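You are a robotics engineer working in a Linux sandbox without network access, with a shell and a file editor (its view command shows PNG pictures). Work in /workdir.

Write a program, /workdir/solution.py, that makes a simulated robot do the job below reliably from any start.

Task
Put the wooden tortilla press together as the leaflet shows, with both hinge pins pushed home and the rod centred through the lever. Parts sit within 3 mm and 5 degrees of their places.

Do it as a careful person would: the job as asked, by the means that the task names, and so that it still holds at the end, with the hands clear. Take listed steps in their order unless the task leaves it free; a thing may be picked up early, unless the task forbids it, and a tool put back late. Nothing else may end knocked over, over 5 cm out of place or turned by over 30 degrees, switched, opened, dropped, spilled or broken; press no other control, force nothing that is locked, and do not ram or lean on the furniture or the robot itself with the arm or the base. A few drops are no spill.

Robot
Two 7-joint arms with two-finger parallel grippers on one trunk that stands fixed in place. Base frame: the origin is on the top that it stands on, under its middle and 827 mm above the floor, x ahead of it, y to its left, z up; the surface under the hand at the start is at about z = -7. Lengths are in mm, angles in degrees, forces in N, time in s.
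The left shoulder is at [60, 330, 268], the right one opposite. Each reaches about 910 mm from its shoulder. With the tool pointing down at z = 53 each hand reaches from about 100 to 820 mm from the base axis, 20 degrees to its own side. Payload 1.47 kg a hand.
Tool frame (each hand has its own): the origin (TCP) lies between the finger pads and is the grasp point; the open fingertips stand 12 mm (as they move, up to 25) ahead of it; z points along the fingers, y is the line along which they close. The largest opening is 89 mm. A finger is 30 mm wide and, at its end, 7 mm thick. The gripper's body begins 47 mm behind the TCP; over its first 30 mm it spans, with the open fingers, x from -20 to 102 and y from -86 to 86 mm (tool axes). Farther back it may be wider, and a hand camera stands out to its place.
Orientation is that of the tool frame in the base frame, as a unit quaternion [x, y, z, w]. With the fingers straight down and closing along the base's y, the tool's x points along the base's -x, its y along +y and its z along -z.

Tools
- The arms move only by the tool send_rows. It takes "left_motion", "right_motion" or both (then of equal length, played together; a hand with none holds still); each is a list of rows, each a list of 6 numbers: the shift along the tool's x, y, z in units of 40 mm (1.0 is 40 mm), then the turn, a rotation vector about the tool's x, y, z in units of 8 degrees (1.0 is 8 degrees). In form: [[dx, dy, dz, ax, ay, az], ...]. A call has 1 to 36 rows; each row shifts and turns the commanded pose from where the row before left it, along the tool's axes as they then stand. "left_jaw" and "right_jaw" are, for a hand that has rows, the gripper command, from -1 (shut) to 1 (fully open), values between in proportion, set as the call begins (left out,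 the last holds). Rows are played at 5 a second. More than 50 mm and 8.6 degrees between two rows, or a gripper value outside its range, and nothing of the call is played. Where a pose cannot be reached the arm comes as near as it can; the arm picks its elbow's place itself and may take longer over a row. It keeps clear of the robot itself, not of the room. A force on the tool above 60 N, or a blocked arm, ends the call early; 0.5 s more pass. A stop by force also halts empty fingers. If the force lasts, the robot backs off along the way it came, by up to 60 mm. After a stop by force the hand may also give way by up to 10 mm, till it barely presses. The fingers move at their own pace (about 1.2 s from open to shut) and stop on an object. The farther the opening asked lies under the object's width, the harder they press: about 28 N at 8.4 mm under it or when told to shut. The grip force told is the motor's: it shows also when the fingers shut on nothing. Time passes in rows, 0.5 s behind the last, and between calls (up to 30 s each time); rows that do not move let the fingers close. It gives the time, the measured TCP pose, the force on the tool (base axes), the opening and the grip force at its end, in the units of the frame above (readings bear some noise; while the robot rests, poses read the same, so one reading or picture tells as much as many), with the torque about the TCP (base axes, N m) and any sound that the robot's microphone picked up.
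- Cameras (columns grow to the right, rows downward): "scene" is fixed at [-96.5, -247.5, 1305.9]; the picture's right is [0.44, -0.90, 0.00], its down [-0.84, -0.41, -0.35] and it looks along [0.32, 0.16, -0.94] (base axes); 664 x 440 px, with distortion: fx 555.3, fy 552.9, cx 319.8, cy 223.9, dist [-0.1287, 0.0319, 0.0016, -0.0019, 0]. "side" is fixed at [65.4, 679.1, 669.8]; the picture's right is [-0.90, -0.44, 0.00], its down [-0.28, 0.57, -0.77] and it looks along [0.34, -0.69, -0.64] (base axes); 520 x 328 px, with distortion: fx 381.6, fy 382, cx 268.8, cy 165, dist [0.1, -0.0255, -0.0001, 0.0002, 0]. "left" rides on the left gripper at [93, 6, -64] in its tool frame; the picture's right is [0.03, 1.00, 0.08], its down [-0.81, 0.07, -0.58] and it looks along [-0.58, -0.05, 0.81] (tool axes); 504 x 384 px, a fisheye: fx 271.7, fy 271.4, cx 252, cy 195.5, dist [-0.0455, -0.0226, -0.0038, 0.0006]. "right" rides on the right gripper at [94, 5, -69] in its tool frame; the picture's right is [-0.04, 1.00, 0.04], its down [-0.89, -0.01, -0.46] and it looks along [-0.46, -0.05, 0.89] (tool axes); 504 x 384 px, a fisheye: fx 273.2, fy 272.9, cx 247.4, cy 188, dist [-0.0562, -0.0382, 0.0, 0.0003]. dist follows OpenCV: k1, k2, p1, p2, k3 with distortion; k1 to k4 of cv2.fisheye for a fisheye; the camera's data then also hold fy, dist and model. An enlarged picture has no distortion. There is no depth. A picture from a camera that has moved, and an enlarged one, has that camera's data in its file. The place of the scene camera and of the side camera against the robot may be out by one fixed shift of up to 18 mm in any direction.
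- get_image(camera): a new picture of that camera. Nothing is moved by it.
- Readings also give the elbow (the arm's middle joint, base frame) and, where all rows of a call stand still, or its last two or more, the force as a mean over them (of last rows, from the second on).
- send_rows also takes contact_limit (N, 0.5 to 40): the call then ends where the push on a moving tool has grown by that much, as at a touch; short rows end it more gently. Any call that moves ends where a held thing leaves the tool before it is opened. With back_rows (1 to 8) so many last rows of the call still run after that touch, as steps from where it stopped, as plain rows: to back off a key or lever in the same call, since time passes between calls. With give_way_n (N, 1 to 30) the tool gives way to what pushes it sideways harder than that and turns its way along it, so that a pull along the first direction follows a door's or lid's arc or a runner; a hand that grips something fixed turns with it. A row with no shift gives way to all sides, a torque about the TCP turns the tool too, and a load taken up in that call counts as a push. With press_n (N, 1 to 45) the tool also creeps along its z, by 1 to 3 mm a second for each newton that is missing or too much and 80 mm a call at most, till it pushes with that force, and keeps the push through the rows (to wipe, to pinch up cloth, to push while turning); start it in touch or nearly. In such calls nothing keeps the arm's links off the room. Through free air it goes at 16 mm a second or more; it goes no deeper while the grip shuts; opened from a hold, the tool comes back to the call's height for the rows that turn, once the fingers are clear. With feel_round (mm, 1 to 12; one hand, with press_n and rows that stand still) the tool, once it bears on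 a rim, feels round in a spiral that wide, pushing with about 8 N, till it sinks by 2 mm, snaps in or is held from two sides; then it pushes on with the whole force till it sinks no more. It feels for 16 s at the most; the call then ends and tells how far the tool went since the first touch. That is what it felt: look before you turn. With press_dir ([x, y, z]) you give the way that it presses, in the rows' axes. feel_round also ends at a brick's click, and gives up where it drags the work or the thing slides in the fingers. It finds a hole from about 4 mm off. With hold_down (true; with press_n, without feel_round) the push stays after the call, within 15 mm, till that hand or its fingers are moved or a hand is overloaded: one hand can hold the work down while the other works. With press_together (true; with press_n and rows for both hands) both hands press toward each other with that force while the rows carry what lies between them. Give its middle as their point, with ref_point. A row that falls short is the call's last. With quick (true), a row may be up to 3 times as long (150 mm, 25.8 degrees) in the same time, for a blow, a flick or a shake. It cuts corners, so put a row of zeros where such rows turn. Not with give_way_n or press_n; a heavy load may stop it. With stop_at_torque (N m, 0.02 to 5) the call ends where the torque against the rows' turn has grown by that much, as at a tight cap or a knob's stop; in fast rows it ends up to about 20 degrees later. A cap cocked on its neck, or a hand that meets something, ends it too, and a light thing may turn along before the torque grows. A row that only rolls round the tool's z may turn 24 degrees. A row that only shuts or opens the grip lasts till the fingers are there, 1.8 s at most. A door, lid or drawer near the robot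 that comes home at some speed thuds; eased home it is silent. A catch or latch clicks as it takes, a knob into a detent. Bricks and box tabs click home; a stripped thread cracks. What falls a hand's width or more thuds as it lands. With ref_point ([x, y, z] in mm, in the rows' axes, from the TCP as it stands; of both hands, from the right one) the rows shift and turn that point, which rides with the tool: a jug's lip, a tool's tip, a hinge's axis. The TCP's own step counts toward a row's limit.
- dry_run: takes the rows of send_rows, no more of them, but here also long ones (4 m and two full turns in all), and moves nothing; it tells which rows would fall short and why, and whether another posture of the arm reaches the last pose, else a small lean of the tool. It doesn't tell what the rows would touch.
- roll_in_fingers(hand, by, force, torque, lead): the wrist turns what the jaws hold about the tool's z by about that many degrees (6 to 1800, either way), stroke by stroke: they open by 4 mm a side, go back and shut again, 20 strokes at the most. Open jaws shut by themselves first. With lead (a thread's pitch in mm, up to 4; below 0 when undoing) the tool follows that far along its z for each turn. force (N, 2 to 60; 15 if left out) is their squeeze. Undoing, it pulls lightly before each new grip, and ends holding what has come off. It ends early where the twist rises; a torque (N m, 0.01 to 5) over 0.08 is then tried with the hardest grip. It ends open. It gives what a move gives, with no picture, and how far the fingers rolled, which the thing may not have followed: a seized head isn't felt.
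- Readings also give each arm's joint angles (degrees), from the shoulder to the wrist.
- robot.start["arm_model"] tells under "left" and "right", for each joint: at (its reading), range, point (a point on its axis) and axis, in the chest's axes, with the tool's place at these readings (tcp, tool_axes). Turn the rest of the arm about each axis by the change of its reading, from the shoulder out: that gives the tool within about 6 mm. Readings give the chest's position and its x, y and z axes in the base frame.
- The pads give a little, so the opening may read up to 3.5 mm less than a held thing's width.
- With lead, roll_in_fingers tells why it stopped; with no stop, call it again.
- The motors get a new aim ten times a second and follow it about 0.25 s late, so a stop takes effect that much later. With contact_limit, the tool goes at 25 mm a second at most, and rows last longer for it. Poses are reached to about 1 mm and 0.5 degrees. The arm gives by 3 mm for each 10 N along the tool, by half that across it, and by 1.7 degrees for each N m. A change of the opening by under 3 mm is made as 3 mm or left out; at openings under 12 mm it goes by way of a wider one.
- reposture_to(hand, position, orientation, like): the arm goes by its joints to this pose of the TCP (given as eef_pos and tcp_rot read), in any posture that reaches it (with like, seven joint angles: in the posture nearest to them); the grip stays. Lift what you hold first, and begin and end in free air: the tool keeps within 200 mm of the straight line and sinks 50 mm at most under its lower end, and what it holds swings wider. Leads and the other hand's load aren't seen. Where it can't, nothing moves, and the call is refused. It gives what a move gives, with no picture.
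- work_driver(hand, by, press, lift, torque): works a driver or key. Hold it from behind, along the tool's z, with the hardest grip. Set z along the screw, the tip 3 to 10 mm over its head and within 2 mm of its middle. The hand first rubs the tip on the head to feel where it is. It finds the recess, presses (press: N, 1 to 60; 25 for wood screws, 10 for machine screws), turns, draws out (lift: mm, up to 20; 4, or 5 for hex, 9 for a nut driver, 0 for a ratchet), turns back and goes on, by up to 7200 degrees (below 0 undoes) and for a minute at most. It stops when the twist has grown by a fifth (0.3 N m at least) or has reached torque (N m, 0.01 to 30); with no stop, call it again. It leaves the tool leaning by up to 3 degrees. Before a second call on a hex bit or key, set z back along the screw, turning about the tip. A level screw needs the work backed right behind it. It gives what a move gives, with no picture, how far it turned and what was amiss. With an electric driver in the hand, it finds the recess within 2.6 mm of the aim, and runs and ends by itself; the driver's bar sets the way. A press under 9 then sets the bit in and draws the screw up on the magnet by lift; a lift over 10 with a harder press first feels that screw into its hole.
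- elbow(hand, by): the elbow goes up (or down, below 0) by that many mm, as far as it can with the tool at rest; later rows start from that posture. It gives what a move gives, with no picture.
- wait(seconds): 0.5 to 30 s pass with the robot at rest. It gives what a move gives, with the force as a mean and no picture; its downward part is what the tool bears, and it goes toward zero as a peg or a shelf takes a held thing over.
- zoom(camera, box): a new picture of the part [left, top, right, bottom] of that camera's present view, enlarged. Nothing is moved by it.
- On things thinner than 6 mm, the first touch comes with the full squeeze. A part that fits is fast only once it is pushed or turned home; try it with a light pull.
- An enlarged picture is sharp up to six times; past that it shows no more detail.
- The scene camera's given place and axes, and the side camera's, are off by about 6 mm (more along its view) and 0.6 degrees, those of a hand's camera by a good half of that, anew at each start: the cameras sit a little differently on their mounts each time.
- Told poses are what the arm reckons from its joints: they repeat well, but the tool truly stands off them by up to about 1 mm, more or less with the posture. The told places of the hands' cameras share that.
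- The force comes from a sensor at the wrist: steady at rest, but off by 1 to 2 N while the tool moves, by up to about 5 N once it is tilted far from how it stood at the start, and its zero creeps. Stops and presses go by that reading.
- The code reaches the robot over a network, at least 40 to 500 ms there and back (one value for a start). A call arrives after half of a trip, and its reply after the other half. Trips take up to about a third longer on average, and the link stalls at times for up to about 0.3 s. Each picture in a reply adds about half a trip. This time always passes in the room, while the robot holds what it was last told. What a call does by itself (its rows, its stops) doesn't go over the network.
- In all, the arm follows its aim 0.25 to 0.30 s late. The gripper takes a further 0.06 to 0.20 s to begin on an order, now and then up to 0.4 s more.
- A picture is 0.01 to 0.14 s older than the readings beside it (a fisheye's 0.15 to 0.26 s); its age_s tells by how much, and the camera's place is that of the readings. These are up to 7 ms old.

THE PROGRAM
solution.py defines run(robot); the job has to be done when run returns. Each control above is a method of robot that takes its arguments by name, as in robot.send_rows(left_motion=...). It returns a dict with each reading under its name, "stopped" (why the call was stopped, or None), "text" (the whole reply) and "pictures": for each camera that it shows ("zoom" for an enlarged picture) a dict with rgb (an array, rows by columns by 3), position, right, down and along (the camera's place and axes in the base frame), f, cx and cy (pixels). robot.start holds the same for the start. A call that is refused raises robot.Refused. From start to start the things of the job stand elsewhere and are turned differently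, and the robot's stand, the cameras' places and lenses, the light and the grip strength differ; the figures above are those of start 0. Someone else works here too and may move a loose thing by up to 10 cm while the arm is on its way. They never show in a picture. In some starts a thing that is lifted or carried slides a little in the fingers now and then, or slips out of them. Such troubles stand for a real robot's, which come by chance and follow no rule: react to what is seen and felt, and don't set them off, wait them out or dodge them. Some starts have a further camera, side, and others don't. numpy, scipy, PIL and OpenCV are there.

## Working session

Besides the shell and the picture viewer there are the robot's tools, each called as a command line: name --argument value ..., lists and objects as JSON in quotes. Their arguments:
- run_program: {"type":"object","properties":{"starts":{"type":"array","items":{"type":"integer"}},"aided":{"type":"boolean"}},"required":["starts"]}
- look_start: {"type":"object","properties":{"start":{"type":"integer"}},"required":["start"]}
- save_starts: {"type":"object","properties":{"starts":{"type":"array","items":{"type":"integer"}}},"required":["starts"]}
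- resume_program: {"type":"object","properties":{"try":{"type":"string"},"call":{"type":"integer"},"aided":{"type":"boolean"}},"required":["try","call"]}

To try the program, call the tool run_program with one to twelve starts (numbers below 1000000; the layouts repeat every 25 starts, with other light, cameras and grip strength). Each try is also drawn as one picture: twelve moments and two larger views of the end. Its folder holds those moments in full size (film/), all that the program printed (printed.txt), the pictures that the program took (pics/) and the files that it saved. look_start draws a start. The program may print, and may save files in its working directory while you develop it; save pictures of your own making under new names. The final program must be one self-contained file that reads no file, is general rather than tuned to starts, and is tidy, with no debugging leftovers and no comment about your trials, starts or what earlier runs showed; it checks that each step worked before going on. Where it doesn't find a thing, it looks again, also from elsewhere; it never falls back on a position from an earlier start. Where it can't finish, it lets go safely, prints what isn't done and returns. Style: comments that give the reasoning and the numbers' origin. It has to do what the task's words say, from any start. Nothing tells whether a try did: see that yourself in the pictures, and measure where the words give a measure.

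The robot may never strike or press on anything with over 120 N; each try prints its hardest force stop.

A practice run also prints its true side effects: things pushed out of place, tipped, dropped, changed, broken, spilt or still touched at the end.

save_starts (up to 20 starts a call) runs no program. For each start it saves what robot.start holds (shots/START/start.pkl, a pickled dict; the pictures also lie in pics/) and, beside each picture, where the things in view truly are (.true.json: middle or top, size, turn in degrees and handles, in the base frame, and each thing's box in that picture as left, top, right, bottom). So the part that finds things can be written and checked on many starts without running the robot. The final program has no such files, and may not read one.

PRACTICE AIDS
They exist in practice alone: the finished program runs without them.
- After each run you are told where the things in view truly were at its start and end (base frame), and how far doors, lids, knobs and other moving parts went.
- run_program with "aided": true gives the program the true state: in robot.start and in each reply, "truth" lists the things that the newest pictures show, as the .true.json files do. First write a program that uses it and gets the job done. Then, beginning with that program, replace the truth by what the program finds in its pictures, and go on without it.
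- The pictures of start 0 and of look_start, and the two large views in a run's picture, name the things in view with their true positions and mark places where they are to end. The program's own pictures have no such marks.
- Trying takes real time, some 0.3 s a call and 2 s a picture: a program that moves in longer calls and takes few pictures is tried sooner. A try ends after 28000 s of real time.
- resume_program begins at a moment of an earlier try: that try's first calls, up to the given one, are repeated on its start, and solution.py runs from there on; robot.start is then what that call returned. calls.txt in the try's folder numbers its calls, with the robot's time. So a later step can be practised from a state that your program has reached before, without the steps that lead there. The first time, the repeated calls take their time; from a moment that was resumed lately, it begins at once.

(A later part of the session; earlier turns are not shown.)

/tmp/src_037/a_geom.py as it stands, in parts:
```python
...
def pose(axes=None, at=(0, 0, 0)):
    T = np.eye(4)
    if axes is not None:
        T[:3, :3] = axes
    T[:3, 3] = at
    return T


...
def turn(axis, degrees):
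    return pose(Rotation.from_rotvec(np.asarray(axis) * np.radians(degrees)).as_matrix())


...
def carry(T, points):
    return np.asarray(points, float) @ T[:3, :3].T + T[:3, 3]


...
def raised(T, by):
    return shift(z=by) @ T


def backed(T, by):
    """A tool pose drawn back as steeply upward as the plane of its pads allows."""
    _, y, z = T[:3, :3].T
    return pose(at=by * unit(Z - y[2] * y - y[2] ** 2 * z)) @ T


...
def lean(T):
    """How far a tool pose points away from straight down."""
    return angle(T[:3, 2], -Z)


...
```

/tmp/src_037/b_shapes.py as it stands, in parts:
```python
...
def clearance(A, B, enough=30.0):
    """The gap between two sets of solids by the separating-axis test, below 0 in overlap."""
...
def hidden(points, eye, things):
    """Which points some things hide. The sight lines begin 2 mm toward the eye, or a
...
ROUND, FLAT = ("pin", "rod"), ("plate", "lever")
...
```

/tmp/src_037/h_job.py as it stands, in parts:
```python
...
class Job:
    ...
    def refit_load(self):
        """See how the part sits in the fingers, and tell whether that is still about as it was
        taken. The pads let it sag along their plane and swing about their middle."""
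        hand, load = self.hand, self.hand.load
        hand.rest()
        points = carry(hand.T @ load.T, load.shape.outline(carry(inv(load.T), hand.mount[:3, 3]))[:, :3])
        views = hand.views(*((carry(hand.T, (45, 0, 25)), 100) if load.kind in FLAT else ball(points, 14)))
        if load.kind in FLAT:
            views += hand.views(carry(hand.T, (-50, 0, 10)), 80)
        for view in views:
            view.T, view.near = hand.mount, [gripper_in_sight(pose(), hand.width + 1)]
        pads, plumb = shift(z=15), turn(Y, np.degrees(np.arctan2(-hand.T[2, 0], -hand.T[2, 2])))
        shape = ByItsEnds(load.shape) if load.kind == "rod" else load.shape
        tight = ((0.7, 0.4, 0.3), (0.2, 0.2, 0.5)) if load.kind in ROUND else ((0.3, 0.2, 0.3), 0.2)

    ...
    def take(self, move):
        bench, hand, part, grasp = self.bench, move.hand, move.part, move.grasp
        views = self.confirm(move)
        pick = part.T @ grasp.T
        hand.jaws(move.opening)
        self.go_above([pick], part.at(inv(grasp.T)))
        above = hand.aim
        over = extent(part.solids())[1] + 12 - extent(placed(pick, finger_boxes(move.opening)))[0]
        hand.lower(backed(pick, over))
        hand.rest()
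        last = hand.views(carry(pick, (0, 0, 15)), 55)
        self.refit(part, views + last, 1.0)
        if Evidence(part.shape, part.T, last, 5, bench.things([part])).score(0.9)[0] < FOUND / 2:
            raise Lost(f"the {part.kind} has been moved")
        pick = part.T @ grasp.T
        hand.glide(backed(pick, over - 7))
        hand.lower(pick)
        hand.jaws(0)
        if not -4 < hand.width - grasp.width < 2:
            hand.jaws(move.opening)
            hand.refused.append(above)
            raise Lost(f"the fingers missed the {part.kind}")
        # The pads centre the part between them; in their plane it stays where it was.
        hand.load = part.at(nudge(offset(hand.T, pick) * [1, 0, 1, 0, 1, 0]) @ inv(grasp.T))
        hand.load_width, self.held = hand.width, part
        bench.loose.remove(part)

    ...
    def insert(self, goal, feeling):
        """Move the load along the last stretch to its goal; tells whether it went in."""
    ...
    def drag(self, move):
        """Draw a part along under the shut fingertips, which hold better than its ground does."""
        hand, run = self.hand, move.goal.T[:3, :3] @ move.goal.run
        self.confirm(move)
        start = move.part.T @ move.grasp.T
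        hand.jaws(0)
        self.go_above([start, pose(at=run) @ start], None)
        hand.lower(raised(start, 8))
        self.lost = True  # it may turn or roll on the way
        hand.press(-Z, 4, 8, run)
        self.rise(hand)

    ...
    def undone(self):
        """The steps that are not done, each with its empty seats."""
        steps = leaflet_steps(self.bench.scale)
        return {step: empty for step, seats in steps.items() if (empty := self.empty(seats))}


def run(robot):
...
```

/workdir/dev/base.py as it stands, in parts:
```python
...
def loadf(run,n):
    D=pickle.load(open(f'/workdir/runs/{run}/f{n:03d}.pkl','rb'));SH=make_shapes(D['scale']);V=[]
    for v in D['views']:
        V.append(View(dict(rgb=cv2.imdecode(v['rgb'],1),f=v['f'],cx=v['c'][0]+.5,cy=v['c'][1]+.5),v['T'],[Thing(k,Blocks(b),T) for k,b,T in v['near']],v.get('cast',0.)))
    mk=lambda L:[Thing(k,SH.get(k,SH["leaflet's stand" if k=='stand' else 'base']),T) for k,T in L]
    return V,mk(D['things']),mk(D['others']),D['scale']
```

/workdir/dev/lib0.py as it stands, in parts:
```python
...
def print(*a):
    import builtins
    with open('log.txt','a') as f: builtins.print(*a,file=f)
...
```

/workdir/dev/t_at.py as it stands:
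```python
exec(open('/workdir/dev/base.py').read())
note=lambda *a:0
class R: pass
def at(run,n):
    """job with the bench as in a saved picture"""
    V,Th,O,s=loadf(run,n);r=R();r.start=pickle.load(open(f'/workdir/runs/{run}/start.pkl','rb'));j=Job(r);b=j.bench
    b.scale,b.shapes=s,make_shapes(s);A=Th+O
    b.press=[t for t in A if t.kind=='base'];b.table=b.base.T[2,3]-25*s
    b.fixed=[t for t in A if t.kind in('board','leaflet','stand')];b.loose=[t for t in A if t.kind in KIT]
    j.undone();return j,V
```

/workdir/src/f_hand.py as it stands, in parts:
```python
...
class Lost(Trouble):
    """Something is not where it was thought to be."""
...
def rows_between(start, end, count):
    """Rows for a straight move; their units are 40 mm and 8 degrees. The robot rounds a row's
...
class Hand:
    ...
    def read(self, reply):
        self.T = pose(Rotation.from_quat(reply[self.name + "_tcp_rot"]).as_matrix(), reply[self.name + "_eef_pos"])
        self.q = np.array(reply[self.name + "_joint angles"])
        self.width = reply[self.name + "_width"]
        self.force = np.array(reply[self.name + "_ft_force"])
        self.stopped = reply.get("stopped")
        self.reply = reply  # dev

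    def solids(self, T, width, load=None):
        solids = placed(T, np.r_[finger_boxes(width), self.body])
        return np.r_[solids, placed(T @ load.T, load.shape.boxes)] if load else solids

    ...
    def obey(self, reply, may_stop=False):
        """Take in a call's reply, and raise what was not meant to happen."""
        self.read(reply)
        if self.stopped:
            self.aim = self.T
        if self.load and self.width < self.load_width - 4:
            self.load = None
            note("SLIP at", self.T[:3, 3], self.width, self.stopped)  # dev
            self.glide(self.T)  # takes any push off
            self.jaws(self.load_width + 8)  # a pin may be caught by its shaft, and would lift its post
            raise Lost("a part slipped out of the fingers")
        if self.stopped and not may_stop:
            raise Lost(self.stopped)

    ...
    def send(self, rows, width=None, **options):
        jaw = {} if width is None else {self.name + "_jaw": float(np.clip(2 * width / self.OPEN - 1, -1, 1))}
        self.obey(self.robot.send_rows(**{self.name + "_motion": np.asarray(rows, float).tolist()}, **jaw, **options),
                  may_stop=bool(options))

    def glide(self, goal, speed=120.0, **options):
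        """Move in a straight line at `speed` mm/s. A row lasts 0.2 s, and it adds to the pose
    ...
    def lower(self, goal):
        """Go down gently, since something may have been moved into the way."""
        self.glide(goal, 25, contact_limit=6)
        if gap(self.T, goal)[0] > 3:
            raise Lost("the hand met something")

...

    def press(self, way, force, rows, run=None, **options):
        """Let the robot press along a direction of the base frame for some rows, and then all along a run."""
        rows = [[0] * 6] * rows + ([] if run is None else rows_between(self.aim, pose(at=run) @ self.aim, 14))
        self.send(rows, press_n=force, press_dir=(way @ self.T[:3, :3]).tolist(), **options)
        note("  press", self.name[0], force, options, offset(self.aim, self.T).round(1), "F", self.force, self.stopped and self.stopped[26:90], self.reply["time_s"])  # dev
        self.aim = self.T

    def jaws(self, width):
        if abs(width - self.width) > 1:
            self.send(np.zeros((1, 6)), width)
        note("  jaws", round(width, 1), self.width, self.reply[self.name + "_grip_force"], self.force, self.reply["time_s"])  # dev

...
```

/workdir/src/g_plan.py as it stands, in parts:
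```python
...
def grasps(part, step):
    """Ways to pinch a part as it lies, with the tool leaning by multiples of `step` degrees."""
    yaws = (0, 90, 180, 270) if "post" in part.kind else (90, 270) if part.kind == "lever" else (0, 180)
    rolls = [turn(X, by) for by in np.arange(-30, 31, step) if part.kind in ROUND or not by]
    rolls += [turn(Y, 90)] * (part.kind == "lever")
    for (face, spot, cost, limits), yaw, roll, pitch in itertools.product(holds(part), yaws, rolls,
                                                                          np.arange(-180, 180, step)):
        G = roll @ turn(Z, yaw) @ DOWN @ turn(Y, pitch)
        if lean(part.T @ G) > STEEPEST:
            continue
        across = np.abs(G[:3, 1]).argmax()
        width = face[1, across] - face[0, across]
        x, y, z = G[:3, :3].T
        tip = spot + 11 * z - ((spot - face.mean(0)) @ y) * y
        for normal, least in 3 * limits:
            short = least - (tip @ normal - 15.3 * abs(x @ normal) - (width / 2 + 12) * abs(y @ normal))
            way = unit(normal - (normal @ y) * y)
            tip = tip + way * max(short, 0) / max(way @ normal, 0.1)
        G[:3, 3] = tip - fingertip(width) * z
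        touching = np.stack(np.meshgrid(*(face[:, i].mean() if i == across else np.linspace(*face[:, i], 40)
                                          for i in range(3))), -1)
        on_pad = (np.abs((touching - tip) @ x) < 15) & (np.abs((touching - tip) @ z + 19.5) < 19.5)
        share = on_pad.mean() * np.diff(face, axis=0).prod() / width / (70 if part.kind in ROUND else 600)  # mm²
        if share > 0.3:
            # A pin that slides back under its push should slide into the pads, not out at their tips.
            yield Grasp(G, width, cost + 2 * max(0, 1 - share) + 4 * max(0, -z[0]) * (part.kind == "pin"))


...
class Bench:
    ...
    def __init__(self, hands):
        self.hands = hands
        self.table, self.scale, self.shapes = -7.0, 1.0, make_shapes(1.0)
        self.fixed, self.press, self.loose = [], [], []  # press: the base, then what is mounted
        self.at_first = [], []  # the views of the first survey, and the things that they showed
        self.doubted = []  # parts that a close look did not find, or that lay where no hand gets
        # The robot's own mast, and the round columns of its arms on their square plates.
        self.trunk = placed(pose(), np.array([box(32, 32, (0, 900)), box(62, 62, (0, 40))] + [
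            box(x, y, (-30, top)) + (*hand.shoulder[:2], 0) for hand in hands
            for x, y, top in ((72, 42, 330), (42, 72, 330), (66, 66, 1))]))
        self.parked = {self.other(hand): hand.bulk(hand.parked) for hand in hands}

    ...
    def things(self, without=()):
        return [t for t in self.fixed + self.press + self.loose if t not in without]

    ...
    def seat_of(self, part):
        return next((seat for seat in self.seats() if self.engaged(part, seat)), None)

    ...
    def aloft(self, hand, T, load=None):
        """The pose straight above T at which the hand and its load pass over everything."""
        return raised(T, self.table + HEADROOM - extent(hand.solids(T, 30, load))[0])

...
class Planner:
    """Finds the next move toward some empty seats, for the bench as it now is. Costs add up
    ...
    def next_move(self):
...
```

```bash
cd /workdir && cat > /tmp/e.py <<'E'
import sys; sys.path.insert(0,'/workdir'); from sub import *
sub('src/g_plan.py',
('''(42, 72, 330), (66, 66, 1))''','''(42, 72, 330), (81, 66, 1))'''),
('''on their square plates''','''on their mounting plates'''),
('''    rolls = [turn(X, by) for by in np.arange(-30, 31, step) if part.kind in ROUND or not by]
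''','''    pin = part.kind == "pin"  # its push takes nearly all the friction that the pads have
    rolls = [turn(X, by) for by in np.arange(-30, 31, 7.5 if pin else step) if part.kind in ROUND or not by]
'''),
('''cost + 2 * max(0, 1 - share) + 4 * max(0, -z[0]) * (part.kind == "pin"))''','''cost + (2 + 5 * pin) * max(0, 1 - share) + 4 * pin * max(0, -z[0]))'''))
sub('src/f_hand.py',
('''            self.glide(self.T)  # takes any push off
            self.jaws(self.load_width + 8)  # a pin may be caught by its shaft, and would lift its post
''','''            # Take any push off, and open: a pin may be caught by its shaft, and would lift its post.
            slacken, self.aim = rows_between(self.aim, self.T, 2), self.T
            self.send(slacken, self.load_width + 8)
'''))
sub('src/h_job.py',
('''        views = hand.views(*((carry(hand.T, (45, 0, 25)), 100)''','''        if hidden(points, (hand.T @ hand.mount)[:3, 3], self.bench.loose).mean() > 0.3:
            return True  # a tall post is in the way, so the look from higher up has to do
        views = hand.views(*((carry(hand.T, (45, 0, 25)), 100)'''),
('''        hand.glide(backed(pick, over - 7))
        hand.lower(pick)
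        hand.jaws(0)
        if not -4 < hand.width - grasp.width < 2:
            hand.jaws(move.opening)
            hand.refused.append(above)
            raise Lost(f"the fingers missed the {part.kind}")
''','''        hand.refused.append(above)  # a grasp that fails from here on is not tried again
        hand.glide(backed(pick, over - 7))
        hand.lower(pick)
        hand.jaws(0)
        if not -4 < hand.width - grasp.width < 2:
            hand.jaws(move.opening)
            raise Lost(f"the fingers missed the {part.kind}")
        hand.refused.pop()
'''),
('''        hand.press(-Z, 4, 8, run)
''','''        hand.glide(raised(start, -3), 6, contact_limit=2)
        hand.glide(raised(hand.aim, -1.5))  # the arm's give makes 5 N of that
        hand.glide(pose(at=run) @ hand.aim, 12, contact_limit=10)
'''))
sub('src/f_hand.py',
('''    def press(self, way, force, rows, run=None, **options):
        """Let the robot press along a direction of the base frame for some rows, and then all along a run."""
        rows = [[0] * 6] * rows + ([] if run is None else rows_between(self.aim, pose(at=run) @ self.aim, 14))
        self.send(rows, press_n''','''    def press(self, way, force, rows, **options):
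        """Let the robot press along a direction of the base frame for some rows."""
        self.send(np.zeros((rows, 6)), press_n'''))
E
python /tmp/e.py; cat dev/x_drag.py; cat > /tmp/q4.py <<'E'
exec(open('/workdir/dev/t_at.py').read())
j,V=at('038_start22',int(sys.argv[1]));b=j.bench
for t in list(b.loose):
    if b.seat_of(t): b.loose.remove(t);b.press.append(t)
for h in j.hands: h.q=h.parked.copy()
seats=list(j.undone().values())[0];p=[t for t in b.loose if t.kind=='pin'][0];print(p.T[:3,3])
for k in range(6):
    t=time.time()
    try: m=Planner(b,seats).next_move()
    except Trouble as e: print(e);break
    T=p.T@m.grasp.T;S=m.hand.solids(T,m.opening);ob=b.solids([p])
    print(m.hand.name,round(m.cost,1),'grasp',round(m.grasp.cost,1),round(m.grasp.width),m.opening,'lean',round(lean(T)),m.grasp.T[:3,3],m.grasp.T[:3,2],bool(m.goal.seat),'clear',round(clearance(S,ob),1),round(time.time()-t),'s')
    m.hand.refused.append(b.aloft(m.hand,T,p.at(inv(m.grasp.T))))
E
python /tmp/q4.py 43 > /tmp/a.txt & python /tmp/q4.py 41; wait; cat /tmp/a.txt
```

```text
_workd = Job.work
def _work3(j):
    if int(os.getcwd().split('start')[-1]) not in (34, 29): return _workd(j)
    b = j.bench; j.survey()
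    for part in [t for t in b.loose if t.kind in ('pin', 'lever') or 'post' in t.kind and abs(t.T[2, 2]) < .5]:
        try:
            m = Planner(b, []).drag(part)
            if not m: note('DRAG none', part.kind, part.T[:3, 3]); continue
            j.make(m); j.swing(j.hand, j.hand.parked)
            x = min([x for x in _truth(j.robot) if _KIND[x['name']] == part.kind], key=lambda x: np.linalg.norm(m.goal.T[:3, 3] - x['centre']))
            note('DRAG', part.kind, part.T[:3, 3], '->', m.goal.T[:3, 3], x['centre'], x['yaw'], x['tilt']); part.T = m.goal.T
        except Trouble as e: note('DRAG TROUBLE', repr(e)); j.rise(j.hand)
Job.work = _work3
[ 173.94 -332.44   -0.11]
left 14.0 grasp 5.8 17 25.0712 lean 22 [-19.42  10.03  24.21] [ 0.13 -0.38 -0.92] True clear -1.3 3 s
left 20.3 grasp 4.8 8 15.5872 lean 22 [ 0.12 10.02 24.2 ] [ 0.13 -0.38 -0.92] False clear -1.6 43 s
left 21.8 grasp 4.8 8 15.5872 lean 22 [ 0.12 10.02 24.2 ] [ 0.13 -0.38 -0.92] False clear -1.6 42 s
no hand can bring a pin to its place
[ 175.86 -332.47   -1.14]
no hand can bring a pin to its place
```

```bash
cd /workdir && cat dev/t_dry.py dev/t_mc2.py; sed -n 1,75p src/b_shapes.py | grep -n "def " ; grep -n "def extent" -A6 src/*.py; cat > /tmp/mk.py <<'E'
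exec(open('/workdir/dev/t_at.py').read())
import shutil
for st in range(12,25):
    run=f'037_start{st}' if st<18 else f'038_start{st}'
    j,V=at(run,2);b=j.bench
    if st==15:
        [t for t in b.loose if t.kind=='tall post' and abs(t.T[2,2])<.5][0].T=loadf(run,62)[1][0].T
    pickle.dump((b.scale,b.table,[(t.kind,t.T) for t in b.things() if t.kind!='stand']),open(f'/workdir/v/stock{st}.pkl','wb'))
    os.makedirs(f'/workdir/shots/{st}',exist_ok=True);shutil.copy(f'/workdir/runs/{run}/start.pkl',f'/workdir/shots/{st}/start.pkl')
E
python /tmp/mk.py
```

```text
exec(open('/workdir/dev/t_plan.py').read().split("if __name__")[0])
import traceback
LOG=[]
def note(*a):
    if a and isinstance(a[0],str) and any(k in a[0] for k in os.environ.get('SHOW','TROUBLE NOWAY route').split()): print('   ',*a,flush=True)
    LOG.append(a)
show=lambda *a:0
class V:
    def __init__(s,T): s.T=T
class Ev:
    def __init__(s,*a): pass
    def score(s,*a): return 1,1
Evidence=Ev; lengthwise=lambda shape,T,*a:T
def _swing(h,q): h.q=np.array(q); h.T=h.aim=h.arm.tool_at(q); h.swings=getattr(h,'swings',0)+1
def _glide(h,goal,speed=0,width=None,**o):
    for T in [h.T@nudge(offset(h.T,goal)*k/3) for k in (1,2,3)]: (h.q,),_=h.arm.toward(h.q[None],T,10)
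    h.T=h.aim=goal; h.stopped=None
    if width is not None: h.width=width
def _jaws(h,w): h.width=getattr(h,'expect',0) if w==0 else w; h.expect=0 if w==0 else getattr(h,'expect',0)
Hand.swing=_swing;Hand.glide=_glide;Hand.jaws=_jaws;Hand.rest=lambda h:0;Hand.reaches=lambda h,p:True
Hand.views=lambda h,p,r:[V(h.T@h.mount)]
def _drive(h,g,m): h.glide(g); return 0
Hand.drive=_drive
Hand.press=lambda h,way,f,*a,**o: h.glide(raised(h.aim,-8 if f>5 else 8))
Job.refit=Job.refit_press=Job.glance=lambda *a,**k:0
Job.refit_load=lambda j:True
def _survey(j):
    for h in j.hands: h.calibrated=True
    aside=next(j.asides)
    n=[len(j.overview(h,aside)) for h in (j.hand,j.bench.other(j.hand))]
    if min(n)<9: print('    overview',n)
    j.lost,j.unseen=False,None
Job.survey=_survey
_take=Job.take
def _take2(j,m): m.hand.expect=m.grasp.width; _take(j,m)
Job.take=_take2
_post=Route.postures;RT=[]
def _post2(r):
    t=time.time()
    try: w=_post(r);RT.append((time.time()-t,len(w)));return w
    except NoWay: RT.append((time.time()-t,0));raise
Route.postures=_post2
def dry(j):
    RT.clear();LOG.clear();t=time.time()
    try: j.work()
    except Trouble as e: print('    GAVE UP',e)
    R=np.array(RT)
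    print('   undone',j.undone(),f'{time.time()-t:.0f}s routes {len(R)} {R[:,0].sum():.0f}s max {R[:,0].max():.1f}s legs',np.bincount(R[:,1].astype(int)),' '.join(f'{l[1][:2]}{l[2][0].upper()}{l[3]:.0f}{"" if l[7] else "s"}' for l in LOG if l[0]=='MOVE'),flush=True)
if __name__=='__main__':
  for st in map(int,sys.argv[1:]):
    print('start',st,flush=True);dry(setup(st))
exec(open('/workdir/dev/t_plan.py').read().split("if __name__")[0])
rng=np.random.default_rng(int(sys.argv[1]));t00=time.time();cnt=Counter()
def against(b,part,seat):
    c=carry(b.base.T,seat.T[:3,3])
    for _ in range(500):
        R=resting_poses(part.kind,part.shape,True);R=R[rng.integers(len(R))]
        if part.kind=='tall post' and abs(R[2,2])>.7: continue
        p=c[:2]+rng.normal(size=2)*90;T=shift(*p)@turn(Z,rng.uniform(0,360))@R
        if not(150<p[0]<650 and abs(p[1])<380): continue
        F=b.laid_flat(part,T)
        if F is T or clearance(part.at(raised(F,4)).solids(),b.solids([part]))<1: continue
        d=carry(turn(Z,rng.uniform(0,360)),X);O=b.solids([part])
        for k in range(100):
            G=pose(at=d)@F
            if clearance(part.at(raised(G,4)).solids(),O)<0.3: return F
            if k%5==0 and b.laid_flat(part,G) is G: break
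            F=G
while time.time()-t00<float(sys.argv[2]):
    st=rng.integers(12);j=setup(st);b=j.bench;steps=list(leaflet_steps(b.scale).values());k=rng.choice([0,0,2,2,3,3,4,5])
    for seats in steps[:k]:
        for s,p in zip(seats,[p for p in b.loose if p.kind==seats[0].kind]): p.T=b.base.T@s.T
        j.empty(seats)
    seats=steps[k];P=[p for p in b.loose if p.kind==seats[0].kind];i=rng.integers(len(seats))
    if len(P)>1: P[1].T=b.base.T@seats[1-i].T
    part=P[0];part.T=against(b,part,seats[i]);T0=part.T
    if T0 is None: continue
    s='';t=time.time()
    for n in range(7):
        if not j.empty(seats): break
        try: m=Planner(b,j.empty(seats)).next_move()
        except Trouble as e: s+='X';break
        s+='a' if m.part is not part else ('m' if m.goal.seat else 's') if m.grasp.width else 'p' if m.goal.seat else 'D'
        m.part.T=upright(m.part.kind,m.goal.T)
    cnt[part.kind,s]+=1
    if 'X' in s or len(s)>5: print(st,part.kind,s,T0[:3,3],T0[:2,0],T0[2,:3],round(time.time()-t),[t.kind for t in b.things([part]) if clearance(part.at(raised(T0,6)).solids(),t.solids())<4],flush=True)
print(sorted(cnt.items()))
7:def box(x, y, z):
12:def dots(start, end, spacing=1.2):
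20:def dabs(scale, stripes):
25:def box_distance(points, boxes):
31:def behind(points, eye, boxes):
40:def placed(T, boxes):
46:def extent(solids, way=Z):
53:def clearance(A, B, enough=30.0):
66:def from_balls(solids, balls):
src/b_shapes.py:46:def extent(solids, way=Z):
src/b_shapes.py-47-    """The least and the most that solids reach along a direction."""
src/b_shapes.py-48-    along = solids @ way
src/b_shapes.py-49-    half = np.abs(along[:, 1:]).sum(1)
src/b_shapes.py-50-    return (along[:, 0] - half).min(), (along[:, 0] + half).max()
src/b_shapes.py-51-
src/b_shapes.py-52-
```

```bash
cd /workdir && wc -l src/*.py
```

```text
    88 src/a_geom.py
   334 src/b_shapes.py
    87 src/c_arm.py
   238 src/d_vision.py
   273 src/e_detect.py
   245 src/f_hand.py
   624 src/g_plan.py
   602 src/h_job.py
  2491 total
```

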